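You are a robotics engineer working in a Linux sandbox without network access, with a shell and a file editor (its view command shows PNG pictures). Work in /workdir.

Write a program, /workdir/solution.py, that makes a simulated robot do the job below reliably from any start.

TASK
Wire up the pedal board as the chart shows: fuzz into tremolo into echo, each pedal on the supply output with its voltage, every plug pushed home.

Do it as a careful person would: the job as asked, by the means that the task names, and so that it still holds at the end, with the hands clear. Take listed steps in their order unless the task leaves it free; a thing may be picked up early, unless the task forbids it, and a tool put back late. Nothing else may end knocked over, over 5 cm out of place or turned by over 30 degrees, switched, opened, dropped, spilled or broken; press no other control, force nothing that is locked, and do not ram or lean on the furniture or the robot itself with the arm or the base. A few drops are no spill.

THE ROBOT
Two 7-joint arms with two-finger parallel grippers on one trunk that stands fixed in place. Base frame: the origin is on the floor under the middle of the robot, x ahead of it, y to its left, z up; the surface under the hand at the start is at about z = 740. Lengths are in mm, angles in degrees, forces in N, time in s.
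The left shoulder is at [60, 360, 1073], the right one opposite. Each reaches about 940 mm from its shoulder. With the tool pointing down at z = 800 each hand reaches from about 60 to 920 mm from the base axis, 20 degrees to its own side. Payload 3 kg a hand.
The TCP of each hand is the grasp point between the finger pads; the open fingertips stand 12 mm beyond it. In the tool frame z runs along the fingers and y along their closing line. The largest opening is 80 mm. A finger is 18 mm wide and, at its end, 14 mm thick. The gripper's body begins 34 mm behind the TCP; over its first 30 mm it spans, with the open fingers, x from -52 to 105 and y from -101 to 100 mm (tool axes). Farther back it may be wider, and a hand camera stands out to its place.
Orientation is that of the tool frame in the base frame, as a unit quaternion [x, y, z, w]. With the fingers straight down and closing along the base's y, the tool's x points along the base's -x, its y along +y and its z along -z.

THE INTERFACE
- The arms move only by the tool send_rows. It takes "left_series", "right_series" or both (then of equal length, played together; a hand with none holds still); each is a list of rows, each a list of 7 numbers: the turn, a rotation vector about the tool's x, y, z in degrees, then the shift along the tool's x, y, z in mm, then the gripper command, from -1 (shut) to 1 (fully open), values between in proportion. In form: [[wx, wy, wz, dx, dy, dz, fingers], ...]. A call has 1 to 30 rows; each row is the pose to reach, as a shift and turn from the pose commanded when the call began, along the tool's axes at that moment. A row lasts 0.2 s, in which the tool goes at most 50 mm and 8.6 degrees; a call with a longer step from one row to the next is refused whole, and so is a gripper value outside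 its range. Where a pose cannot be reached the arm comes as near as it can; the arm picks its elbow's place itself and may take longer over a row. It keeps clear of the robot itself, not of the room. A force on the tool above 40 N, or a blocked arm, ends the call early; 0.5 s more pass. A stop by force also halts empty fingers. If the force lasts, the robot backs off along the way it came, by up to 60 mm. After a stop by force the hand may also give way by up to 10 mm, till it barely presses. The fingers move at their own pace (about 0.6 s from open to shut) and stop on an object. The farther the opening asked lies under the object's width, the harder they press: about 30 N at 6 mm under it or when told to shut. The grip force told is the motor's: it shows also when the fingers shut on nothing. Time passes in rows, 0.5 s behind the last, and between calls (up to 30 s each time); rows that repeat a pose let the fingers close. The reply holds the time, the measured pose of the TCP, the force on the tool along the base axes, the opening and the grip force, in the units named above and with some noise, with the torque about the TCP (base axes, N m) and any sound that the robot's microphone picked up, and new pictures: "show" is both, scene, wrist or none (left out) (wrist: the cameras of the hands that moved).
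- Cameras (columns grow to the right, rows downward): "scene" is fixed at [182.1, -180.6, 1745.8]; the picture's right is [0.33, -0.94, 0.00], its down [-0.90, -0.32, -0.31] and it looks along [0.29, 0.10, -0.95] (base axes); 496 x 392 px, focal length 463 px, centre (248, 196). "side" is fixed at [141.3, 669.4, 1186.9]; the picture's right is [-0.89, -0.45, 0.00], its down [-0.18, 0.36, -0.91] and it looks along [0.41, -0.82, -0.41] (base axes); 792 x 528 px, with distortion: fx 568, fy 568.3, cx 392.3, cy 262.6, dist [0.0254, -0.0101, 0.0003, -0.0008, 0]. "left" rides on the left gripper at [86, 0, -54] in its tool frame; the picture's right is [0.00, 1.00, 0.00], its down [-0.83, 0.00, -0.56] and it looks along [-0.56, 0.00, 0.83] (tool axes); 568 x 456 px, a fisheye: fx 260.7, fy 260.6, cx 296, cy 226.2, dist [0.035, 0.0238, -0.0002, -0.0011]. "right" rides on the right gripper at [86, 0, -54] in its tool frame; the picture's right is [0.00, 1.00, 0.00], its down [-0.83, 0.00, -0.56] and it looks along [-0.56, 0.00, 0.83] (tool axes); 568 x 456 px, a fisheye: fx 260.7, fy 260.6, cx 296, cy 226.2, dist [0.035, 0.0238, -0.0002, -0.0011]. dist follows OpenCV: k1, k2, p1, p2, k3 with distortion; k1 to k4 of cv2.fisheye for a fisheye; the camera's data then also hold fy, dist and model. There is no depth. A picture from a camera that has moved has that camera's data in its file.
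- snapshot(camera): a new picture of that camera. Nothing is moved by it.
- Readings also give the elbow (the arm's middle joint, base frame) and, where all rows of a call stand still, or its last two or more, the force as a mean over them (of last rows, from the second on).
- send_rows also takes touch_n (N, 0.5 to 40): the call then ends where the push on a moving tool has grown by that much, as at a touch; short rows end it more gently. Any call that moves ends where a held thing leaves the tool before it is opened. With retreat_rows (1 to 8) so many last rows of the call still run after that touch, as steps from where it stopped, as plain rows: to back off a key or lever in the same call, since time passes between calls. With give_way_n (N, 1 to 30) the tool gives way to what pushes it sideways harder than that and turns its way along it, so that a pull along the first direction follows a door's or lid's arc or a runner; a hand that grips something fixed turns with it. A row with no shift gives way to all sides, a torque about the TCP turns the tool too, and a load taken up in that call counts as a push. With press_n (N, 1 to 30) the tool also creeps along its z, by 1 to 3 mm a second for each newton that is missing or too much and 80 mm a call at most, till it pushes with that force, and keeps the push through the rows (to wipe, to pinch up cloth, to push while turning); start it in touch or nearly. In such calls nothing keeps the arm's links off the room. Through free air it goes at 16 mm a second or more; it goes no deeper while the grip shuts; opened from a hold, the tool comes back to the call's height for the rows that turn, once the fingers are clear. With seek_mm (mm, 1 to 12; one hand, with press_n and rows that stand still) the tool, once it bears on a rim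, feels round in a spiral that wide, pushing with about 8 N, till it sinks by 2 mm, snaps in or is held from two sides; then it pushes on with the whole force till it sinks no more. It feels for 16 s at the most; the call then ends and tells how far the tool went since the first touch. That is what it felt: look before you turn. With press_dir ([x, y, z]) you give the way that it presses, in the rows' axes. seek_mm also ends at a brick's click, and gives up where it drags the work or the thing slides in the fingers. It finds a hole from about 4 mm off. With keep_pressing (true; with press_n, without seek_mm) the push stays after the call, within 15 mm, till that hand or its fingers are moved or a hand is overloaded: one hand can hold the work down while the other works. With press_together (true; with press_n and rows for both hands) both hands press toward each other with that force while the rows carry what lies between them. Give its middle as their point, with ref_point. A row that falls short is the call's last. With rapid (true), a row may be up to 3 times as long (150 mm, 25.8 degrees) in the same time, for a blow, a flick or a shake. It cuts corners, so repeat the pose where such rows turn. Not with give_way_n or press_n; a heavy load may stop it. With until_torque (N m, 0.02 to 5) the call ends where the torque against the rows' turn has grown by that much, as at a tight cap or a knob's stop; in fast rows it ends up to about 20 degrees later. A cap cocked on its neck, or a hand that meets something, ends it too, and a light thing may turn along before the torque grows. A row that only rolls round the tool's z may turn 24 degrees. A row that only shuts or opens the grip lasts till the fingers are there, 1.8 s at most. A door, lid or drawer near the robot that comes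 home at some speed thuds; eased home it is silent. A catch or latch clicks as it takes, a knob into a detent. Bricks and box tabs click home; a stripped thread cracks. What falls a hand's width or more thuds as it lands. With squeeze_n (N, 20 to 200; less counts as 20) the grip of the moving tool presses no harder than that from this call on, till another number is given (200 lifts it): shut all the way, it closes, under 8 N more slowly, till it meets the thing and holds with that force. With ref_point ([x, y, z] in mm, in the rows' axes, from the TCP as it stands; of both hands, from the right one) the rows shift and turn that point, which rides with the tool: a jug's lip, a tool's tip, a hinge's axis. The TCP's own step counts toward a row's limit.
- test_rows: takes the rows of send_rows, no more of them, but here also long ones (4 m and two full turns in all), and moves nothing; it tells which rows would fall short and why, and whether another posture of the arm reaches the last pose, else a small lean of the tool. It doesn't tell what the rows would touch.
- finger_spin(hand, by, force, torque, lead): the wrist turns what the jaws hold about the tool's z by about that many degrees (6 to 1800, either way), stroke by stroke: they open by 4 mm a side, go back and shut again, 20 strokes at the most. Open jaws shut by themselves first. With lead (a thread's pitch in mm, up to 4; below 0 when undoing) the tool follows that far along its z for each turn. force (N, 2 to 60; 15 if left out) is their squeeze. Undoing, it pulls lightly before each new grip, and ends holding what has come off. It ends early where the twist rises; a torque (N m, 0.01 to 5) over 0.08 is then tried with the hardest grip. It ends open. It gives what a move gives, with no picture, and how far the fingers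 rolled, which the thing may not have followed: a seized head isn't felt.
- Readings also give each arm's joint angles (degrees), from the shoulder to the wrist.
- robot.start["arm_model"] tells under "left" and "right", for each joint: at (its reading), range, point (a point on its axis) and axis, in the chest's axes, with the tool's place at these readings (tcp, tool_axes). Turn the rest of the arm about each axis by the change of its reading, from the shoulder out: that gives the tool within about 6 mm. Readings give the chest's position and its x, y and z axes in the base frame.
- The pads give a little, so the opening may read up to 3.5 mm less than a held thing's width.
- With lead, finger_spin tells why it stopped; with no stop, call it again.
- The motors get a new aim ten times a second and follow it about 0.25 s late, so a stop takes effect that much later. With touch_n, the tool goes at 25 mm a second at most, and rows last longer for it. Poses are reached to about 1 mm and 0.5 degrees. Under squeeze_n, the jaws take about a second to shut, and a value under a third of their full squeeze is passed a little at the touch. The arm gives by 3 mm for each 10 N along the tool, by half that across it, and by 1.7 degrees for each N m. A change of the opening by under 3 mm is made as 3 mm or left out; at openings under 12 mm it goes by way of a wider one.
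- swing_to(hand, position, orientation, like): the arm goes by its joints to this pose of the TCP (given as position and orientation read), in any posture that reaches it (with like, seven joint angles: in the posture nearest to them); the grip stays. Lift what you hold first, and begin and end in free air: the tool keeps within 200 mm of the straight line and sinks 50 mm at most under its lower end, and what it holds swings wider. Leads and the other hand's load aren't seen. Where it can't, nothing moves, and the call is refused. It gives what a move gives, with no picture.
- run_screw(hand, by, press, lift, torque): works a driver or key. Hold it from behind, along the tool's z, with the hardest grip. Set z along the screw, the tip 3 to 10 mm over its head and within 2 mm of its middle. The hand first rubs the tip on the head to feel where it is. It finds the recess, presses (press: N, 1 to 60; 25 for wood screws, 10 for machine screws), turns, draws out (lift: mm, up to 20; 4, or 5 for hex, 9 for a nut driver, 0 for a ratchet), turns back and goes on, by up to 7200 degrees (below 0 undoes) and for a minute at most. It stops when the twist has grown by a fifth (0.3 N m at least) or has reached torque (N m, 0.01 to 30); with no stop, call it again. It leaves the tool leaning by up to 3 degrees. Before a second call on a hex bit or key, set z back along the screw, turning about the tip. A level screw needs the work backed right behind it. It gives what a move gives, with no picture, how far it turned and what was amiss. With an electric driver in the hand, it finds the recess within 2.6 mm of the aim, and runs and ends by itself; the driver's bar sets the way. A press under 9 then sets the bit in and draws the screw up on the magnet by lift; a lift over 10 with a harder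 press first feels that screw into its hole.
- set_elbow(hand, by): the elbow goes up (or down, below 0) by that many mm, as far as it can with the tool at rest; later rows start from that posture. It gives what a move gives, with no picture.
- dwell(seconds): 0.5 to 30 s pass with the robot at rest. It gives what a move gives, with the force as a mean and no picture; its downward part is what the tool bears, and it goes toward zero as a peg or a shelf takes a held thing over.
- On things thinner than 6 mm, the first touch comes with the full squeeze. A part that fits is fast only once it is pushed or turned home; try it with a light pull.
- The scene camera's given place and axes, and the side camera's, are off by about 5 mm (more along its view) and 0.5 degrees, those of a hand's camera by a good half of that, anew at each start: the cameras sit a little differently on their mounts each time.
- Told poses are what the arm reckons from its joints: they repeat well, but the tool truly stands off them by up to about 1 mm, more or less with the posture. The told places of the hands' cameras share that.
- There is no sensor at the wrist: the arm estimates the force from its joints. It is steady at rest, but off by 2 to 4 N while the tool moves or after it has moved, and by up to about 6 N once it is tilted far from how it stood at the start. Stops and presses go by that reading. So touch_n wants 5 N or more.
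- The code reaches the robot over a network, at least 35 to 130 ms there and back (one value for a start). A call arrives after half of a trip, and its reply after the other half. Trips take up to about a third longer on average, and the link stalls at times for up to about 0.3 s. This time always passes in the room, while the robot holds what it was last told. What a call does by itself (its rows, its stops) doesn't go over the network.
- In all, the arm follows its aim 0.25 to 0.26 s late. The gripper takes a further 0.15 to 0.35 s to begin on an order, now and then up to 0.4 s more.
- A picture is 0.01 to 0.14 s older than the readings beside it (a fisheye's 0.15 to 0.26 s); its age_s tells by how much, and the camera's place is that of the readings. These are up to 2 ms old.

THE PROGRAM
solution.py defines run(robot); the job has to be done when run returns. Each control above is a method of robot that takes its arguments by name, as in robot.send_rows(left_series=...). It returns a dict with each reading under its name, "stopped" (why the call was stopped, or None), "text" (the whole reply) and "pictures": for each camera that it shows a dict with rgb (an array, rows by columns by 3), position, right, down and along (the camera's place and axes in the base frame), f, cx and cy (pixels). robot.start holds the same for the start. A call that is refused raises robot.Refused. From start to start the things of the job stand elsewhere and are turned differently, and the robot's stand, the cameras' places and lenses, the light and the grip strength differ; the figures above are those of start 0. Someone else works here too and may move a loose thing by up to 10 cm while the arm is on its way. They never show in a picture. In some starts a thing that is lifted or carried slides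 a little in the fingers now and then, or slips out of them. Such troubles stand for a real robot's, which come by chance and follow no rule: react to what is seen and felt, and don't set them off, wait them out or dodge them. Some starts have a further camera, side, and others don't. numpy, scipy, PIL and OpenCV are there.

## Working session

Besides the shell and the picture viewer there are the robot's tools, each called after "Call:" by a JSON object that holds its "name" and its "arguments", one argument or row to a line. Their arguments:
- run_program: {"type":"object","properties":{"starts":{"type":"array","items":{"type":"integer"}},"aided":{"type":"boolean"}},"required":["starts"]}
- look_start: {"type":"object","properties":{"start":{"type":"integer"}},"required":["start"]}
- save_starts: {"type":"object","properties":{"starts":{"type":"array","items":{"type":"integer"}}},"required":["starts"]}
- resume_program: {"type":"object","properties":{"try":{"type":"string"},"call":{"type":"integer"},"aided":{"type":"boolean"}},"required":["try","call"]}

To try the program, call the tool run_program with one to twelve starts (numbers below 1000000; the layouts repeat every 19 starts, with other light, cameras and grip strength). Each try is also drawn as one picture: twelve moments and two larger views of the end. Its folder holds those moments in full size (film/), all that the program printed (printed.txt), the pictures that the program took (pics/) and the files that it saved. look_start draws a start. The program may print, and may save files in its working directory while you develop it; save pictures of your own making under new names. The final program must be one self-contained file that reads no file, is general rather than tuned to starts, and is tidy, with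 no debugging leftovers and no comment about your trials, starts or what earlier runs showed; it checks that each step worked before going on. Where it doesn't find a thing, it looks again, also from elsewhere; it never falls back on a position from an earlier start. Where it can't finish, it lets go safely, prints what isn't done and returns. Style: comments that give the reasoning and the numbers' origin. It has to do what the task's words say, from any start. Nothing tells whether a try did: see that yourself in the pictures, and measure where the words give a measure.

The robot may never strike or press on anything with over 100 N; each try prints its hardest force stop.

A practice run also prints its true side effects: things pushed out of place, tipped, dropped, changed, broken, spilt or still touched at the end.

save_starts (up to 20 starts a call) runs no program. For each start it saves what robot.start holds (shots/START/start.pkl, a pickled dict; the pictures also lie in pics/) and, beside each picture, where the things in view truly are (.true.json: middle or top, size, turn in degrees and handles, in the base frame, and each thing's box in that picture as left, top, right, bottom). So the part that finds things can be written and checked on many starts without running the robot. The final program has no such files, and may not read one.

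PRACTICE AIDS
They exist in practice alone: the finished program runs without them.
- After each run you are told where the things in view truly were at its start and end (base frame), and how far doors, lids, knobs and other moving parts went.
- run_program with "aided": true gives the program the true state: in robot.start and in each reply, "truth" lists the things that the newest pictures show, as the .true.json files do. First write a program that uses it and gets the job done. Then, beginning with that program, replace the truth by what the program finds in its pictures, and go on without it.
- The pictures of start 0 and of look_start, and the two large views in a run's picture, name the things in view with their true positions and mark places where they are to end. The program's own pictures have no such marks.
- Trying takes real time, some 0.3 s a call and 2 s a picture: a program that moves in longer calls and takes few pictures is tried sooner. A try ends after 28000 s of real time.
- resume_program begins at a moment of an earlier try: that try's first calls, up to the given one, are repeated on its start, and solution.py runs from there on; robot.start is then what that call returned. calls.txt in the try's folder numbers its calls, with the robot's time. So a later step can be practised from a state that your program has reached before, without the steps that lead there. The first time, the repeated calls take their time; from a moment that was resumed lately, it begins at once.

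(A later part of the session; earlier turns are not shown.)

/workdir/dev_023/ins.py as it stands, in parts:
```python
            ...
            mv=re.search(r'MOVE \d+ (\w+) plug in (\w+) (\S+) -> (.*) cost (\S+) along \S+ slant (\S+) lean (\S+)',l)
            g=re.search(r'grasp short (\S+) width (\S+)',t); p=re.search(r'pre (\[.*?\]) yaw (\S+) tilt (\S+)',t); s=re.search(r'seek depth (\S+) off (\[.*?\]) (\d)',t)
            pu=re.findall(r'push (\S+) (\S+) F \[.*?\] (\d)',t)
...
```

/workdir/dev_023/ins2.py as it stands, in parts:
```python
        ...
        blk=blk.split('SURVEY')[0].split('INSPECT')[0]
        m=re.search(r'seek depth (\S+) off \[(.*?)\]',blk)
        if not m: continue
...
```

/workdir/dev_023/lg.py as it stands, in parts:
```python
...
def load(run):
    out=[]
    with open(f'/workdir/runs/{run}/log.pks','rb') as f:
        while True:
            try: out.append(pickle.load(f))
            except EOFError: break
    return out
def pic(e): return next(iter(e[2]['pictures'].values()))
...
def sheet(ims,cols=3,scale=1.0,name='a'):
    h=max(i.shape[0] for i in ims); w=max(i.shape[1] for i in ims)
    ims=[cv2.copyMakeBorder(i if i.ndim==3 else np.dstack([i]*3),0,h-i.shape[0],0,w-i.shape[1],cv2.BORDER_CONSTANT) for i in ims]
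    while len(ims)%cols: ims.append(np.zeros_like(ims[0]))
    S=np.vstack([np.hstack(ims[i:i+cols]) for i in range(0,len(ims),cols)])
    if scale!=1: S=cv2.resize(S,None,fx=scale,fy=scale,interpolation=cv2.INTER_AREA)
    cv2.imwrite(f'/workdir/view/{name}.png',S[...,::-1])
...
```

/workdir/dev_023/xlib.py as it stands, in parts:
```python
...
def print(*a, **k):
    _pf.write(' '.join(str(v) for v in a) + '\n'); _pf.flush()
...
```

```bash
cd /workdir/dev; awk '/pic 170 /,/pic 336 /' /workdir/runs/030_start142/out.txt | grep -E "MOVE.*plug in|TRIAL|seek|push |no snap|stroke|grasp" | sed -E 's/ cost.*//; s/ force.*//; s/ +/ /g' | cut -c1-75 | head -75
```

```text
 MOVE 1534 right plug in power (-128,-350,-99) -> supply 9 V
 grasp short 0.2 width 8.5
 TRIAL True 454 [ 2.3 4.1 -1.7] 8.5
 seek depth 9.1 off [-0.4 1. 3.7] 0
 push 13.0 9.9 F [-7.9 4.9 -5.8] 0 pitch 5.0 
 no snap -9.9 [-2.2 -5.5] False
 grasp short 0.5 width 8.5
 MOVE 1834 right plug in power (-74,-384,30) -> supply 9 V
 grasp short -0.2 width 9.0
 TRIAL True 465 [ 3.8 9.6 -2.6] 9.0
 seek depth 5.5 off [-4. -0.2 0.8] 0
 push 13.0 4.6 F [-11.7 -0.7 4.5] 0 pitch 0.0 
 no snap -4.6 [-1.4 -0.3] False
 MOVE 2087 right plug in power (-224,-193,164) -> fuzz 9 V
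 grasp short 0.4 width 8.5
 seek depth 5.8 off [-3.7 -0.5 -1. ] 0
 push 13.0 0.8 F [-14. 0.5 3.2] 1 pitch 0.0 
 MOVE 2164 right plug in power (-158,-610,-130) -> supply 9 V
 grasp short 0.0 width 8.5
 TRIAL False 549 [2.5 0.6 0.4] 8.5
 MOVE 2250 right plug in power (-206,-245,-167) -> supply 9 V
 grasp short 0.7 width 8.8
 TRIAL False 548 [2.5 1.2 0.2] 8.8
 MOVE 2336 right plug in power (-176,-407,131) -> supply 9 V
 grasp short 1.1 width 8.7
 TRIAL True 498 [ 3.2 3.9 -1.3] 8.7
 seek depth 7.5 off [-2. 0.4 3.1] 0
 push 13.0 5.1 F [-11.6 -1.4 3.6] 0 pitch 5.0 
 no snap -5.1 [-1.8 -1.6] False
 MOVE 2495 right plug in power (-161,-345,-16) -> supply 9 V
 grasp short 0.9 width 9.0
 seek depth 6.0 off [-3.5 -0.1 2.2] 0
 push 13.0 7.8 F [-9. 1.6 0.9] 0 pitch 3.4 
 no snap -7.8 [-1.4 -0.8] False
 MOVE 2641 right plug in power (-120,-323,-12) -> supply 9 V
 grasp short -0.6 width 9.0
 seek depth 8.6 off [-0.9 1.7 2.5] 0
 push 13.0 12.1 F [-8.4 3.4 -1.3] 0 pitch 4.5 
 no snap -12.0 [-3.9 -0.7] False
 MOVE 2756 right plug in power (-100,-327,-10) -> supply 9 V
 grasp short 0.0 width 8.8
 seek depth 6.9 off [-2.6 0.5 3.3] 0
 push 13.0 7.3 F [-8.2 1.4 1.2] 0 pitch 5.0 
 no snap -7.3 [-1.7 -1.1] False
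 MOVE 2908 right plug in power (-80,-323,-6) -> supply 9 V
 grasp short -0.6 width 9.0
 seek depth 8.2 off [-1.3 0.7 5. ] 0
 push 13.0 15.6 F [-7.5 1.9 -1.8] 0 pitch 5.0 
 no snap -15.6 [-4.2 -5.8] False
 MOVE 3034 right plug in power (-83,-305,-13) -> supply 9 V
 grasp short 0.6 width 9.0
 seek depth 5.3 off [-4.2 0.7 3.8] 0
 push 13.0 14.5 F [-4.8 4. -4.3] 0 pitch 5.0 
 no snap -14.5 [-3.5 -3.9] False
 MOVE 3353 right plug in power (-152,-205,143) -> fuzz 9 V
 grasp short -0.2 width 8.5
 seek depth 10.1 off [ 0.6 0.5 -1.3] 1
 push 13.0 0.8 F [-11.8 0.6 5.8] 1 pitch -2.6 
 MOVE 3500 right plug in power (-157,-369,-136) -> supply 9 V
 grasp short 0.4 width 9.0
 TRIAL True 449 [ 2.7 5.5 -2.2] 9.0
 seek depth 1.0 off [-8.5 1. -5.7] 0
 push 13.0 -0.8 F [-4.2 2.5 -0.1] 0 pitch -3.5 
 push 14.5 1.1 F [-5.1 2.6 -1. ] 0 pitch -7.0 
 push 16.0 1.8 F [-6.8 3.7 -1.3] 0 pitch -9.8 
 no snap -2.2 [-0.3 4. ] False
 MOVE 3657 right plug in power (-122,-391,-46) -> supply 9 V
 grasp short -0.1 width 8.5
 seek depth 9.5 off [0. 0.6 2. ] 0
 push 13.0 13.5 F [-9. 2.2 0.5] 1 pitch 3.8 
 MOVE 3757 right plug in power (-161,-232,-2) -> echo 12 V
 grasp short -0.3 width 8.5
 seek depth 9.9 off [ 0.4 -0.1 -0.6] 1
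 push 13.0 0.5 F [-12.5 -0.3 3.1] 1 pitch 0.0 
```

```bash
cd /workdir/dev; cat > _t.py <<'E'
from lg import *
import re
run='030_start142'; L=load(run); t=open(f'/workdir/runs/{run}/out.txt').read(); ims=[]
for blk in t.split('SURVEY')[1:]:
    m=re.search(r'seek depth (\S+) off \[(.*?)\]',blk)
    if m and 'plug in power' in blk:
        p=int(re.search(r'pic (\d+)',blk)[1]); js=[i for i in range(p,min(p+4,len(L))) if L[i][0]=='jack']
        im=cv2.resize(pic(L[js[-1]])['rgb'][170:330,246:346],None,fx=2.2,fy=2.2,interpolation=cv2.INTER_CUBIC)
        cv2.putText(im,'%s dz%s %s'%(re.search(r'width (\S+)',blk)[1],m[2].split()[2],'BAD' if 'no snap' in blk else ''),(3,15),0,0.5,(255,255,0),1); ims.append(im)
sheet(ims[:12],6,1.0); print(len(ims))
E
python3 _t.py
```

```text
17
```

View /workdir/view/a.png

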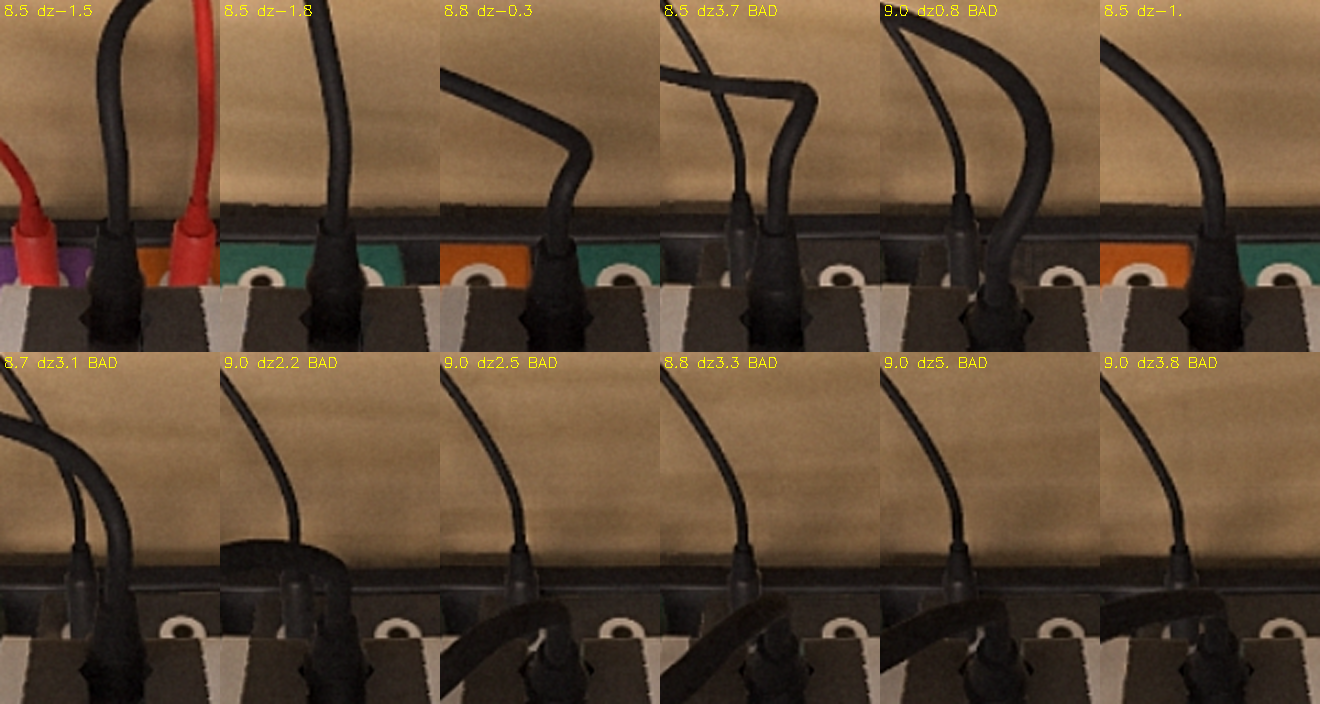

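```bash
cd /workdir; cat dev/build.sh; sh dev/build.sh; wc -l solution.py dev/p*.py; ls runs | tail -8
```

```text
cd /workdir/dev; cat p1_base.py p2_see.py p3_plan.py p4_job.py devlog.py devjob.py > ../solution.py; python3 -m py_compile ../solution.py
  1817 solution.py
   496 dev/p1_base.py
   284 dev/p2_see.py
   315 dev/p3_plan.py
   670 dev/p4_job.py
  3582 total
029_start129
029_start139
029_start158
029_start177
030_start130
030_start142
030_start196
030_start215
```

```bash
cd /workdir/dev; cat p4_job.py
```

```text
# ---------------------------------------------------------------------------------------------
# The job
# ---------------------------------------------------------------------------------------------
# What the chart shows, each lead with its right-hand jack first, and what it costs to make it
# before the others. The short patch lead is best made first, as it hangs clear of the rest.
CONNECTIONS = [(PATCH, ("tremolo IN", "fuzz OUT"), 0.0), (POWER, ("tremolo 18 V", "supply 18 V"), 8.0),
               (POWER, ("fuzz 9 V", "supply 9 V"), 9.0), (POWER, ("echo 12 V", "supply 12 V"), 10.0),
               (PATCH, ("tremolo OUT", "echo IN"), 12.0)]
KINDS = {jack: kind for kind, jacks, _ in CONNECTIONS for jack in jacks}
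PAIRS = {jack: jacks for _, jacks, _ in CONNECTIONS for jack in jacks}

# Poses of the hand for looking: a, b, height, heading from the board's, lean.
CALIBRATION_POSES = [(-90, 0, 130, 0, 10), (-70, 110, 110, 0, 0), (-90, 130, 120, -35, 10), (-120, 0, 105, 0, 25),
                     (-40, 0, 150, 0, -10), (-70, -110, 110, 0, 0), (-90, -130, 120, 35, 10)]
BOARD_POSES = [(-100, 0, 125, 0, 10), (-70, 70, 115, 0, 5), (-70, -70, 115, 0, 5)]
# At a lean of -25 the camera looks about straight down, with the hand out of its way.
SURVEY_POSES = [(-60, 170, 190, 0, -25), (-60, -110, 190, 0, -25), (-60, -400, 190, 0, -25)]
FURTHER_POSES = [(60, -400, 190, 0, -25), (-40, -620, 190, 0, -25),
                 (-130, -250, 150, 0, -20), (-130, 30, 150, 0, -20), (-30, 300, 150, 0, -15)]
CARRY = 112.0       # height of the TCP with a plug
HOME_GAP = 1.2      # about as well as the gap under a handle can be seen
PUSHES = 8          # the most for one plug that has jammed


class Job:
    def __init__(self, robot):
        readings = dict(robot.start)
        self.arms = [Arm(robot, readings, side) for side in ("left", "right")]
        self.arm = self.arms[0]     # the one that is out over the table; the other is parked
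        self.board = self.table = self.scene = None
        self.leads = [Lead(kind, [None, None]) for kind, _, _ in CONNECTIONS]
        self.plugged = set()        # jacks with a plug in them
        self.latched = set()        # those that were heard to snap, with no pop from any since
        self.doubts = {}            # jacks whose plug may not be home, with the pushes left for it
        self.checked = False        # whether all plugs were looked at since the last one went in
        self.lying = []             # the leads' loose plugs that the last survey saw
        self.obstacles = []         # those, and whatever else looked much like a plug
        self.tried = []             # the moves made since a plug last went in
        self.robot = robot  #D

    def use(self, arm):
        if arm is not self.arm:
            self.arm.park()
            self.arm = arm

    def by_readiness(self):
        return sorted(self.arms, key=lambda arm: arm is not self.arm)

    # ---- Looking ----------------------------------------------------------------------------
    def look(self, a, b, height, turn, lean, arms=None):
        """A picture from a pose in board coordinates, or from as near to it as an arm gets."""
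        position, heading = self.board.point(a, b, height), self.board.heading + turn
        for shift in (0.0, -25.0, 25.0, -50.0, 50.0, -100.0, 100.0, -150.0):
            for arm in arms or self.by_readiness():
                nearer = position + shift * unit(heading_of(position - arm.shoulder))
                if arm.reaches(nearer, heading, lean):
                    self.use(arm)
                    return arm.look(nearer, heading, lean)
        raise Trouble("no arm reaches a place to look from")

    def refit(self, view):
        """Bring the board's pose up to date, and give the jacks whose rings were seen."""
        rough = Board(np.r_[self.board.origin[:2], self.arm.table_z], self.board.heading)
        board, _, (seen,) = fit_board([view.picture], rough, self.arm.mount)
        if seen:
            self.board = board
        self.note()  #D
        return seen

    def find_board(self):
        """From high up by the pedals' colours, then from near by the rings of the jacks."""
        self.robot.tag = 'overview'  #D
        for x in (430.0, 370.0, 500.0):
            rough = board_by_colour([self.arm.look(np.array([x, self.arm.sign * y, TABLE_Z + 260.0]), 0.0)
                                     for y in (140.0, 0.0, -140.0)])
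            if rough is not None:
                self.board = rough
                view = self.look(*CALIBRATION_POSES[0], arms=[self.arm])
                self.board = board_by_rings(view, rough)
                dbg('  found', rough.origin, rough.heading, self.board.origin, round(self.board.heading, 1), len(find_rings(view, self.board, 9.0)))
                if len(find_rings(view, self.board, 9.0)) >= 0.4 * (len(JACKS) - len(self.plugged)):
                    return
        raise Trouble("the pedal board is not to be seen")

    def calibrate(self, arm):
        """The told camera pose is some 3 mm off, a jack's hole 7 mm wide. The rings, seen from
        several sides, tell how the camera sits. They must still be free for that."""
        self.robot.tag = 'cal'  #D
        views = [self.look(*pose, arms=[arm]) for pose in CALIBRATION_POSES]
        board, mount, seen = fit_board([view.picture for view in views], self.board, arm.mount, calibrate=True)
        if min(map(len, seen)) < 5 or len(set.union(*seen)) < len(JACKS) - 2:
            raise Trouble("the jacks are not where the board was")
        self.board, arm.mount, arm.table_z = board, mount, board.origin[2]
        self.note(); dbg(arm.side, 'calibrated', board.origin, round(board.heading, 1), np.round(mount, 2) * 10, list(map(len, seen)))  #D

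    def check_board(self):
        """Make sure that the board is where it was, and find it again if it is not."""
        free = set(JACKS) - self.plugged
        for again in (False, True):
            if again:
                dbg('  BOARD LOST')
                self.find_board()
            self.robot.tag = 'board'  #D
            seen = set()
            for pose in BOARD_POSES:
                view = self.look(*pose)
                seen |= self.refit(view)
                # A board that is shifted by one jack would still show some rings in place.
                if len(seen & free) >= (0.4 if again else 0.65) * len(free):
                    for jack in seen & self.plugged:
                        self.check_plug(jack)
                    return view
                dbg('  board: few rings', len(seen), 'of', len(free))
        raise Trouble("too few of the jacks are to be seen")

    def check_plug(self, jack):
        """A jack shows its ring if its plug is out, but also if that is only partly in."""
        found = self.inspect(jack)
        if found is None:
            self.came_out(jack)
        else:
            self.judge(jack, found)

    def judge(self, jack, found):
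        """Note what `inspect` found. A plug snaps some 3 mm before its seat, and a tug at its
        cord can draw it back that far; one that is hidden from view is pushed to make sure."""
        if found and abs(found[1]) < HOME_GAP:
            self.doubts.pop(jack, None)
        else:
            self.doubts.setdefault(jack, PUSHES if found and jack not in self.latched else 2)

    def came_out(self, jack):
        """Take note that a jack has lost its plug."""
        dbg('  CAME OUT', jack)
        self.plugged.discard(jack)
        self.latched.discard(jack)
        self.doubts.pop(jack, None)
        lead = next(lead for lead in self.leads if jack in lead.jacks)
        lead.ends.append(Plug(lead.kind, self.board.point(-40.0, JACKS[jack][0]), self.board.heading))
        if len(lead.ends) == 2:
            lead.jacks = ()

    def survey(self, thorough):
        """Map the table anew and find the leads' loose plugs in the map."""
        self.arm.opening = 80.0
        views = [self.check_board()]
        self.robot.tag = 'survey'  #D
        for poses in (SURVEY_POSES, FURTHER_POSES):
            for pose in poses:
                views.append(self.look(*pose))
                self.note()  #D
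            self.table = self.table or find_table(views[1:], self.board)
            self.scene = Scene()
            for view in views:
                self.scene.add(view, self.board, self.plugged, self.table)
            found = {kind: self.scene.plugs(kind, self.board.origin[2]) for kind in (PATCH, POWER)}
            loose = [lead.kind for lead in self.leads for _ in lead.ends]
            sure = [kind for kind in found for plug in found[kind] if plug.score > 0.7]
            if not thorough and all(sure.count(kind) >= loose.count(kind) for kind in found):
                break
        self.lying = []
        for kind in found:
            leads = [lead for lead in self.leads if lead.kind is kind and lead.ends]
            if any(None in lead.ends for lead in leads):    # pairs made with a plug missing may be wrong
                for lead in leads:
                    lead.ends = lead.ends if lead.jacks else [None, None]
            if leads:
                shares, unsure = identify(leads, found[kind], self.scene, self.board, self.plugged)
                for lead, share in zip(leads, shares):
                    lead.ends = [plug or end for plug, end in zip(share, lead.ends)]
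                    lead.unsure = len(leads) > 1 and (lead.unsure or unsure)
                    self.lying += [plug for plug in share if plug]
        self.obstacles = [plug for kind in found for plug in found[kind] if plug in self.lying or plug.score > 0.65]
        self.report(found)  #D

    def look_closely(self, lead, plug, move):
        """The plug as seen from just above, right before the hand comes down."""
        self.use(move.arm)
        arm = self.arm
        above = np.r_[move.position[:2], arm.table_z + HOVER]
        arm.travel(above, move.heading, move.lean)
        arm.raise_elbow()
        self.robot.tag = 'close'  #D
        view = arm.look(above, move.heading, move.lean)
        self.scene.add(view, self.board, self.plugged, self.table)
        self.note()  #D
        near = [other for other in self.scene.plugs(plug.kind, arm.table_z, least=0.35)
                if other.distance(plug) < 10.0 and abs(wrapped(other.heading - plug.heading)) < 30.0]
        if not near:
            raise Trouble(f"the {plug.kind.name} plug is no longer where it lay")
        # Seen at a slant, the rim of the handle's front stands out beyond the shoulder.
        sight = near[0].shoulder - view.position
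        overhang = plug.kind.radius * abs(sight @ unit(near[0].heading) / sight[2])
        seen = replace(near[0], shoulder=near[0].point(-overhang))
        self.obstacles.remove(plug)
        lead.ends[lead.ends.index(plug)] = seen
        return seen

    # ---- Choosing ---------------------------------------------------------------------------
    def burial(self, lead, jacks):
        """The cost of hanging a lead's cord over other leads' loose plugs. It may come to lie
        anywhere between its jacks, as far out as its length goes. Near the board it hangs in the
        air and bars the hand."""
        spans = [JACKS[jack][0] for jack in jacks]
        tails, cost = self.board.point(-PLUG_TAIL, spans), 0.0
        for plug in (end for other in self.leads if other is not lead for end in other.ends if end):
            middle = plug.point(GRIP_AT)
            a, b, _ = self.board.coordinates(middle)
            if (min(spans) - 50.0 < b < max(spans) + 50.0
                    and np.linalg.norm(middle - tails, axis=1).sum() < lead.kind.cord_lengths[0] + 40.0):
                cost += lead.kind.cord_radius * (8.0 if a > -120.0 else 2.5)
        return cost

    def connection(self, lead):
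        """The two jacks that a lead is best put to, and the cost of that. None if it has to wait:
        only one lead of a kind is half done at a time, so that its plug can be told from the rest."""
        if lead.jacks:
            return -2.0, lead.jacks
        if any(other.kind is lead.kind and other.jacks and other.ends for other in self.leads):
            return np.inf, ()
        return min((cost + self.burial(lead, jacks), jacks) for kind, jacks, cost in CONNECTIONS
                   if kind is lead.kind and not self.plugged & set(jacks))

    def reluctance(self, lead, plug, jack):
        """What speaks against taking this plug to this jack now, on the scale of a move's cost."""
        cost = 10.0 * any(other.kind is lead.kind and None in other.ends for other in self.leads)
        if lead.jacks:
            return cost
        mate, first = lead.ends[1 - lead.ends.index(plug)] or plug, jack == PAIRS[jack][0]
        # A mate that lies close to the board goes first, before its own cord can shut it in.
        (own, a), (_, b), _ = self.board.coordinates([plug.point(GRIP_AT), mate.point(GRIP_AT)])
        cost += 12.0 * (a > max(own, -85.0) and abs(b) < PLATE[3] + 40.0)
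        cost += 6.0 * (a > -105.0 and abs(b - JACKS[jack][0]) < 75.0)
        # Of two plugs far apart, the farther one would be carried across the other.
        own, other = np.linalg.norm([plug.shoulder, mate.shoulder] - self.board.jack(jack), axis=1)
        cost += max(own - other - 50.0, 0.0) / 50.0
        # The bend of a folded lead takes along any light plug that lies in it.
        for other in self.lying:
            offset = other.point(GRIP_AT) - (plug.shoulder + mate.shoulder) / 2
            in_bend = -260.0 < offset @ unit(plug.heading) < 0.0 and abs(offset @ unit(plug.heading + 90.0)) < 45.0
            cost += 5.0 * (in_bend and other.kind is lead.kind is POWER and other not in lead.ends)
        # The leads nearest the board go first, as a lead is dragged over those between. The cord
        # stays uncrossed if the right one of its plugs goes to the right jack, and goes first.
        a, b, _ = self.board.coordinates((plug.shoulder + mate.shoulder) / 2)
        is_right = (mate.shoulder - plug.shoulder) @ unit(plug.heading + 90.0) >= 0.0
        return (cost + (max(-a, 0.0) + 3.0 * max(abs(b) - PLATE[3], 0.0)) / 20.0
                + 1.5 * (is_right != first) + 2.0 * (not first))

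    def choose(self):
        """The planner for the easiest of all loose plugs, and its move."""
        options = [(cost + self.reluctance(lead, plug, jack), lead, plug, jack)
                   for lead in self.leads if lead.ends for cost, jacks in [self.connection(lead)]
                   for plug in lead.ends if plug in self.lying for jack in jacks if jack not in self.plugged]
        least, best = np.inf, None
        for bias, *option in sorted(options, key=lambda option: option[0]):
            planner = Planner(self, *option)
            move = planner.best(self.arms) if bias < least else None
            if move: dbg('    option', planner.plug.kind.name, self.ab(planner.plug), planner.jack, round(bias, 1), move.purpose, round(move.cost, 1))  #D
< truncated lines 261-388 >
        dbg('    seek depth', round(depth, 1), 'off', np.array(self.board.coordinates(arm.position)) - self.board.coordinates(home), arm.snaps - snaps)
        # A pin that catches on the rim tips the plug in the fingers, and the hand then finds the
        # hole too high or too low. Each push levels it some more; a power plug mostly droops.
        risen = arm.position[2] - home[2]
        tipped = np.clip(np.degrees(np.arctan2(risen, kind.pin - depth - GRIP_AT)), -7.0, 10.0)
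        pitches = tipped * np.array([0.5, 1.0, 1.4]) if abs(risen) > 1.3 else np.arange(3) * 5.0 * (kind is POWER)
        if depth < 1.0 or not self.push_home(jack, kind.pin - depth, snaps, pitches):
            # Without a snap, only a pin that is well inside holds the plug up till the next push.
            short, *aside = np.subtract(self.board.coordinates(home), self.board.coordinates(arm.position))
            inside = -2.0 < short < kind.pin - 8.0 and np.hypot(*aside) < 3.5
            dbg('      no snap', round(short, 1), np.round(aside, 1), inside)
            if not inside and not arm.move(before - 8.0 * way, pace=5.0, touch_n=14.0)["stopped"]:
                return False
            self.doubts[jack] = PUSHES
        self.release(jack)
        return True

    def push_home(self, jack, gap, snaps, pitches=(0.0, 0.0, 0.0)):
        """Push the held plug past the jack's spring; True if it has snapped since the count
        `snaps`. A pin that is a degree askew binds, and the board slides at 13 to 20 N. So the
        pushes stay light, while the plug is pitched up and wiggled about the jack's mouth."""
        arm, way, mouth = self.arm, unit(self.board.heading), self.board.jack(jack)
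        start, heading, lean = arm.position, arm.heading, arm.lean
        phases = np.radians(np.arange(60.0, 721.0, 60.0))
        for force, pitch in zip((13.0, 14.5, 16.0), pitches):
            if (arm.position - start) @ way > gap + 1.5:    # only a sliding board lets it go so far
                break
            leans = np.interp(phases, [0.0, 2 * np.pi], [arm.lean, lean + pitch]) + 1.5 * np.sin(phases)
            turns = [*map(tool_axes, heading + np.cos(phases), leans)] + [tool_axes(heading, lean + pitch)] * 2
            arm.rows([(mouth + turn @ arm.axes.T @ (arm.position - mouth), turn) for turn in turns],
                     press_n=force, press_dir=(arm.axes.T @ way).tolist())
            dbg('      push', force, round((arm.position - start) @ way - gap, 1), 'F', arm.reading("wrist_force"), arm.snaps - snaps, 'pitch', round(pitch, 1), self.inhand(None))
            if arm.snaps > snaps or jack in self.latched:
                break
        if arm.snaps == snaps and self.doubts.get(jack, 0) > 1:
            arm.move(arm.position + 4.0 * way, rest=2)      # harder, but too short to shift the board far
            dbg('      stroke', round((arm.position - start) @ way - gap, 1), 'F', arm.reading("wrist_force"), arm.snaps - snaps)
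        # The arm gives by 1.5 mm for each 10 N: it draws back by that much, so as to let go unloaded.
        arm.move(arm.position - 0.15 * np.clip(-arm.reading("wrist_force") @ way, 0.0, 24.0) * way, rest=1)
        if arm.snaps > snaps:
            self.latched.add(jack)
        return arm.snaps > snaps

    def release(self, jack):
        self.arm.fingers(2 * KINDS[jack].radius + 7.0)
        self.arm.rise()

    def inspect(self, jack):
        """The plug in a jack and its gap to home, or None, from right above."""
        self.robot.tag = 'in'  #D
        sightings = []
        for aside in (0.0, 40.0):       # a cord that lies across may spoil one view
            b = JACKS[jack][0] - np.sign(JACKS[jack][0]) * aside
            found = plug_in_jack(self.look(5.0, b, 110.0, 0.0, -20.0), self.board, jack, KINDS[jack])
            self.note(); dbg('    INSPECT', jack, found and '%.1f %.2f' % (found[1], found[0].score), self.seated(jack))  #D
            if found and abs(found[1]) < HOME_GAP:
                return found
            sightings += [found] if found else []
        return max(sightings, key=lambda found: found[0].score, default=None)

    def take_in_jack(self, jack, arms):
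        """Shut the fingers on the plug in a jack. Gives its gap to home, or None if it is gone."""
        self.check_board()
        if jack not in self.plugged:
            return None
        kind = KINDS[jack]
        # If cords hide the plug, the fingers feel for it halfway between loose and home.
        halfway = Plug(kind, self.board.point(SEAT - 4.0, JACKS[jack][0], JACK_HEIGHT), self.board.heading)
        plug, gap = self.inspect(jack) or (halfway, 4.0)
        position = plug.point(GRIP_AT) + 7.0 * UP
        arm, lean = next(((arm, lean) for lean in (0.0, 10.0) for arm in arms
                          if arm.reaches(position, plug.heading, lean)), (arms[0], 0.0))
        self.use(arm)
        arm.opening = 2 * kind.radius + 8.0
        if self.lower(position, plug.heading, lean) > 3.0:
            raise Trouble("the fingers came down on something")
        # A side load would bind the pin in the jack, so the hand gives way as the fingers shut.
        arm.fingers(0.0, rows=10, give_way_n=1.0)
        dbg('    again', jack, arm.reading('opening'), self.inhand(plug), arm.reading('wrist_force'))
        if arm.holding():
            return gap
        self.release(jack)
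        self.came_out(jack)
        return None

    def push_again(self, jack):
        """A plug that was held askew jams in its jack. Let go, it has lined up with the hole, so
        take it anew and push."""
        self.doubts[jack] -= 1
        gap = self.take_in_jack(jack, self.by_readiness())
        if gap is not None:
            was_latched = jack in self.latched
            self.push_home(jack, gap, self.arm.snaps)
            self.release(jack)
            if was_latched:     # a snap and a further push count more than a gap seen among cords
                del self.doubts[jack]
            else:
                self.judge(jack, self.inspect(jack))

    def tethered(self, lead, move):
        """Whether the plug in the hand belongs to a half-done lead. It is drawn slowly away from
        that lead's jack, till the cord pulls or would have had to. Another lead's plug is left
        out there, and the one that lies nearest to the jack becomes the next guess."""
        (jack,), arm, (shortest, longest) = self.plugged.intersection(lead.jacks), self.arm, lead.kind.cord_lengths
        anchor = self.board.point(-PLUG_TAIL, JACKS[jack][0], CARRY)
        heading = heading_of(self.table.point(120.0, self.table.coordinates(anchor)[1] - longest - 70.0) - anchor)
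        # The lean puts the plug in line with a cord that is taut down to the jack.
        self.carry(anchor + (shortest - 60.0) * unit(heading), heading, move.lean + 9.0)
        pulled = arm.move(anchor + (longest + 80.0) * unit(heading), pace=2.5, touch_n=7.0)["stopped"]
        dbg('    TRIAL', bool(pulled), round(np.linalg.norm(arm.position - anchor)), arm.reading('wrist_force'), arm.reading('opening'))
        if not arm.holding():
            raise Trouble("the plug slipped out of the fingers")
        if pulled:
            arm.move(arm.position - 60.0 * unit(heading), pace=10.0)
            return True
        guesses = [(other, index, np.linalg.norm(end.shoulder - anchor) if end else np.inf) for other in self.leads
                   if other.kind is lead.kind and other is not lead for index, end in enumerate(other.ends)]
        other, index, _ = min(guesses, key=lambda guess: guess[2])
        lead.ends, other.ends[index], lead.setbacks = [other.ends[index]], self.leave(lead.kind), 0
        return False

    def leave(self, kind):
        """Put the plug in the hand down right here."""
        arm = self.arm
        laid = Plug(kind, np.r_[arm.position[:2], arm.table_z] - GRIP_AT * unit(arm.heading), arm.heading)
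        self.tried.clear()
        self.let_go()
        return laid

    def haul_out(self, lead):
        """Free a plug that is buried under other cords: take its lead out of the jack again, and
        draw it away to the free table at the right till the buried end follows."""
        (jack,), arm = self.plugged.intersection(lead.jacks), self.arms[1]
        self.tried.clear()
        dbg('  HAUL', jack)
        if self.take_in_jack(jack, [arm]) is None:
            return
        # A plug comes out at 6 to 10 N.
        if arm.move(arm.position - (lead.kind.pin + 8.0) * unit(self.board.heading), pace=2.0, touch_n=14.0)["stopped"]:
            self.release(jack)
            self.doubts[jack] = PUSHES
            return
        self.came_out(jack)
        arm.popped = False
        _, start, _ = self.table.coordinates(arm.position)
        # A cord's length past the last jack and its hanging cord.
        end = self.table.coordinates(self.board.origin)[1] - PLATE[3] - 90.0 - lead.kind.cord_lengths[0]
        for along, turn in ((start - 60.0, -45.0), (end, -90.0)):
            self.carry(self.table.point(120.0, along, CARRY), self.table.heading + turn, 0.0)
        laid = self.leave(lead.kind)
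        behind = laid.point(-2 * PLUG_TAIL - lead.kind.cord_lengths[0])
        lead.ends = [laid, Plug(lead.kind, behind, laid.heading + 180.0)]

    def step(self, thorough):
        """Look at the table, and make one move with one plug."""
        self.survey(thorough)
        try:
            planner, move = self.choose()
        except Trouble:
            for lead in self.leads:
                lead.setbacks += 3
            raise
        lead, jack = planner.lead, planner.jack
        lead.setbacks += 1 + (move.cost > 5.0)
        try:
            plug = self.look_closely(lead, planner.plug, move)
            planner = Planner(self, lead, plug, jack, planner.lane)
            planned = planner.best([self.arm])
            if planned is None:
                raise Trouble("the hand can't get at the plug")
            move = planned
        finally:
            self.tried.append(move)
        index = lead.ends.index(plug)
        dbg('  MOVE', round(self.arm.readings['clock']), self.arm.side, move.purpose, plug.kind.name, self.ab(plug), '->', jack, 'cost', round(move.cost, 1), 'along', move.along, 'slant', round(wrapped(move.heading - plug.heading)), 'lean', move.lean, 'open', round(move.opening), move.push if move.push is not None else '')
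        if move.push is not None:
            lead.ends[index] = self.sweep(plug, move) if move.purpose == SWEEP else self.drag(plug, move)
            return
        above_axis = self.grasp(plug, move)
        ready = move.purpose == PLUG_IN and above_axis is not None
        if ready and lead.on_trial:
            if not self.tethered(lead, move):
                return
            lead.unsure = False
            ready = planner.inserts(move.arm, move.lean)
        if ready and self.plug_in(plug, move, jack, above_axis):
            self.plugged.add(jack)
            self.checked = False
            lead.jacks, lead.setbacks = PAIRS[jack], 0
            del lead.ends[index]
            self.tried.clear()
        else:
            lead.ends[index] = self.lay_aside(planner, move)

    def check_all(self):
        """Look at every plug once more, as a later cord may have tugged at it."""
        self.arm.opening = 80.0
        self.check_board()
        for arm in self.arms:
            if arm.popped:
                self.latched.clear()
            arm.popped = False
        for jack in sorted(self.plugged, key=lambda jack: JACKS[jack][0]):
            self.judge(jack, self.inspect(jack))
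        self.checked = True

    def let_go(self):
        """Put down whatever the hand holds, if it can where it came from. Then rise gently, and so
        high that a loop of cord slips off the fingers before it can drag the board along."""
        arm = self.arm
        if arm.holding():
            if self.tried:
                if self.board.coordinates(arm.position)[0] > -60.0 and arm.position[2] > arm.table_z + 25.0:
                    arm.move(arm.position - 40.0 * unit(self.board.heading), pace=5.0, touch_n=8.0)
                with contextlib.suppress(Trouble):
                    move = self.tried[-1]
                    arm.travel(np.r_[move.position[:2], arm.table_z + HOVER], move.heading, move.lean, pace=22.0)
            arm.move(skimming(arm.position, arm.heading, arm.lean, arm.table_z + 2.0), pace=10.0, touch_n=7.0)
            arm.fingers(arm.reading("opening") + 9.0)
        if arm.position[2] < arm.table_z + 150.0:
            arm.move(np.r_[arm.position[:2], arm.table_z + 280.0], touch_n=8.0)

    def prepare(self):
        self.arms[1].park()
        for attempts_left in (2, 1, 0):
            try:
                self.find_board()
                for arm in self.by_readiness():
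                    self.calibrate(arm)
                return
            except Trouble as trouble:
                dbg('  TROUBLE', trouble)
                if not attempts_left:
                    raise

    def work(self):
        """Go on till all is done, or till a long run of steps has brought no further plug in."""
        thorough, most, idle, reason = True, 0, 0, "no plug would go in"
        while idle < 30:
            to_push = [jack for jack, pushes in self.doubts.items() if pushes]
            stuck = [lead for lead in self.leads if lead.jacks and lead.ends and lead.setbacks >= 6]
            try:
                if any(arm.popped for arm in self.arms):
                    self.check_all()
                elif to_push:
                    self.push_again(to_push[0])
                elif stuck:
                    stuck[0].setbacks = 0
                    self.haul_out(stuck[0])
                elif any(lead.ends for lead in self.leads):
                    self.step(thorough)
                    thorough = False
                elif not self.checked:
                    self.check_all()
                else:
                    return
            except Trouble as trouble:
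                dbg('  TROUBLE', trouble)
                self.let_go()
                thorough, reason = True, str(trouble)
            idle = 0 if len(self.plugged) > most else idle + 1
            most = max(most, len(self.plugged))
        raise Trouble(reason)

    def run(self):
        try:
            self.prepare()
            self.work()
        except Trouble as trouble:
            print(f"Giving up: {trouble}.")
        with contextlib.suppress(Trouble):
            self.let_go()
            self.arm.park()
        undone = [f"{one} to {other}" for _, (one, other), _ in CONNECTIONS if not self.plugged >= {one, other}]
        undone += [f"the plug in {jack} may not be home" for jack in self.doubts]
        print("Not done: " + "; ".join(undone) if undone else "All five leads are plugged in and home.")
        self.final()  #D


def run(robot):
    robot = Logged(robot)  #D
    Job(robot).run()
```

```bash
cd /workdir/dev; sed -n 258,392p p4_job.py
```

```text
            planner = Planner(self, *option)
            move = planner.best(self.arms) if bias < least else None
            if move: dbg('    option', planner.plug.kind.name, self.ab(planner.plug), planner.jack, round(bias, 1), move.purpose, round(move.cost, 1))  #D
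            if move and bias + move.cost < least:
                least, best = bias + move.cost, (planner, move)
        if best is None:
            raise Trouble("no loose plug is in sight and within reach")
        return self.making_room(*best) or best

    def making_room(self, planner, move):
        """If a sweep would push one plug into another, the planner and the move that take the
        other out of its lane first."""
        if move.purpose != SWEEP:
            return None
        plug = planner.plug
        along, ahead = lattice((-PLUG_TAIL, plug.kind.pin), (0.0, np.linalg.norm(move.push) + 20.0), step=8.0).T
        lane = plug.point(along) + ahead[:, None] * unit(heading_of(move.push))
        for lead in self.leads:
            for other in lead.ends:
                if other is not plug and other in self.lying and other.covers(lane, 4.0).any():
                    clearing = Planner(self, lead, other, planner.jack, lane)
                    if move := clearing.best(self.arms):
                        dbg('    making room')
                        return clearing, move
        return None

    # ---- Acting -----------------------------------------------------------------------------
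    def lower(self, position, heading, lean):
        """Come down from above, feeling for anything in the way. Gives how far short it ends."""
        arm = self.arm
        arm.travel(np.r_[position[:2], arm.table_z + HOVER], heading, lean, pace=25.0)
        if not arm.move(position + 12.0 * UP, pace=15.0, touch_n=10.0)["stopped"]:
            if arm.move(position, pace=2.0, touch_n=7.0)["stopped"]:
                arm.move(arm.position + UP)
        return arm.position[2] - position[2]

    def sweep(self, plug, move):
        arm = self.arm
        arm.fingers(0.0)
        if self.lower(move.position, move.heading, move.lean) > 5.5:
            raise Trouble("the fingers came down on something")
        start = arm.position
        arm.move(start + move.push, pace=5.0, touch_n=12.0)
        swept = replace(plug, shoulder=plug.shoulder + (arm.position - start) * [1.0, 1.0, 0.0])
        arm.move(arm.position - 5.0 * unit(heading_of(move.push)) + 5.0 * UP)
        arm.rise()
        return swept

    def drag(self, plug, move):
        arm = self.arm
        arm.opening = move.opening
        if self.lower(move.position, move.heading, move.lean) > 5.5:
            raise Trouble("the fingers came down on something")
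        arm.fingers(0.0)
        dbg('    pinch', arm.position[2] - move.position[2], arm.reading('opening'), arm.reading('wrist_force'))
        lift = JACK_HEIGHT * UP     # over the cords that hang from the jacks
        arm.move(arm.position + lift, pace=5.0, touch_n=8.0)
        arm.move(arm.position + move.push, pace=5.0, touch_n=8.0)
        dbg('    dragged', arm.reading('opening'), arm.reading('wrist_force'))
        arm.move(np.r_[arm.position[:2], move.position[2] + 10.0], pace=8.0)
        arm.fingers(move.opening)
        way = heading_of(plug.point(-PLUG_TAIL) - arm.position)
        drawn = Plug(plug.kind, np.r_[arm.position[:2], plug.shoulder[2]] - move.along * unit(way), way)
        arm.rise()
        return drawn

    def grasp(self, plug, move):
        """Take the plug. Gives the TCP's height above its axis if it is held square and alone."""
        arm = self.arm
        arm.opening = move.opening
        short = self.lower(move.position, move.heading, move.lean)
        if short > 5.5:
            raise Trouble("the fingers came down on something")
        arm.fingers(0.0)
        width = arm.reading("opening")
        dbg('    grasp short', round(short, 1), 'width', width, 'force', arm.reading('wrist_force'), self.inhand(plug))
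        if width < 2.0:
            raise Trouble(f"the fingers missed the {plug.kind.name} plug")
        # The pads give by about 1.4 mm on a handle.
        return arm.position[2] - plug.shoulder[2] if abs(width + 1.4 - 2 * plug.kind.radius) < 1.2 else None

    def carry(self, position, heading, lean):
        self.arm.rise(CARRY)
        if self.arm.holding():
            self.arm.travel(position, heading, lean, pace=22.0)
        if not self.arm.holding():
            raise Trouble("the plug slipped out of the fingers")

    def lay_aside(self, planner, move):
        arm = self.arm
        position, heading, laid = planner.resting_place(move)
        dbg('    lay at', self.ab(laid))
        self.carry(np.r_[position[:2], arm.table_z + HOVER], heading, move.lean)
        # If more than the plug is in the grip, a short fall lets the cords draw them apart.
        bunch = arm.reading("opening") > 2 * laid.kind.radius
        self.lower(position + (20.0 if bunch else 1.0) * UP, heading, move.lean)
        arm.fingers(max(arm.reading("opening"), 2 * laid.kind.radius) + 8.0)
        arm.rise()
        return laid

    def plug_in(self, plug, move, jack, above_axis):
        """Carry the plug to its jack and push it in. False if it is still in the hand, outside."""
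        arm, kind, b = self.arm, plug.kind, JACKS[jack][0]
        ahead = -move.along + above_axis * np.tan(np.radians(move.lean))    # the shoulder, of the TCP
        # The cord is drawn along well before the board, and the plug comes to the jack from there.
        waypoint = self.board.point(-150.0, b, CARRY)
        if arm.reaches(waypoint, self.board.heading, move.lean):
            self.carry(waypoint, self.board.heading, move.lean)
        self.robot.tag = 'jack'  #D
        # The hand hides what is straight before it, so it looks from the side. If a cord hides
        # the jack's own ring, two others tell as well where it is.
        seen = set()
        for side in (-np.sign(b), np.sign(b)):
            seen |= self.refit(self.look(-65.0, b + 55.0 * side, CARRY, 0.0, move.lean, arms=[arm]))
            if jack in seen:
                break
        if jack not in seen and len(seen) < 2:
            dbg('    jack not seen')
            return False
        way = unit(self.board.heading)
        home = self.board.jack(jack) + (SEAT - ahead) * way + (above_axis + 0.5) * UP
        before = home - (kind.pin + 7.0) * way
        self.carry(np.r_[(before - 8.0 * way)[:2], arm.table_z + HOVER], self.board.heading, move.lean)
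        arm.move(before - 8.0 * way, pace=12.0, touch_n=10.0)
        self.robot.tag = 'pre'  #D
        arm.go(before, self.board.heading, move.lean, pace=4.0, rest=1)
        dbg('    pre', self.inhand(plug), arm.reading('opening'), arm.reading('wrist_force'), arm.reading('joint angles'))
        snaps = arm.snaps
        # 9 N slide the pin in as far as the jack's spring.
        arm.rows([(arm.position, arm.axes)] * 3, press_n=9.0, seek_mm=5.0, press_dir=(arm.axes.T @ way).tolist())
        depth = kind.pin + (arm.position - home) @ way
        dbg('    seek depth', round(depth, 1), 'off', np.array(self.board.coordinates(arm.position)) - self.board.coordinates(home), arm.snaps - snaps)
        # A pin that catches on the rim tips the plug in the fingers, and the hand then finds the
        # hole too high or too low. Each push levels it some more; a power plug mostly droops.
        risen = arm.position[2] - home[2]
```

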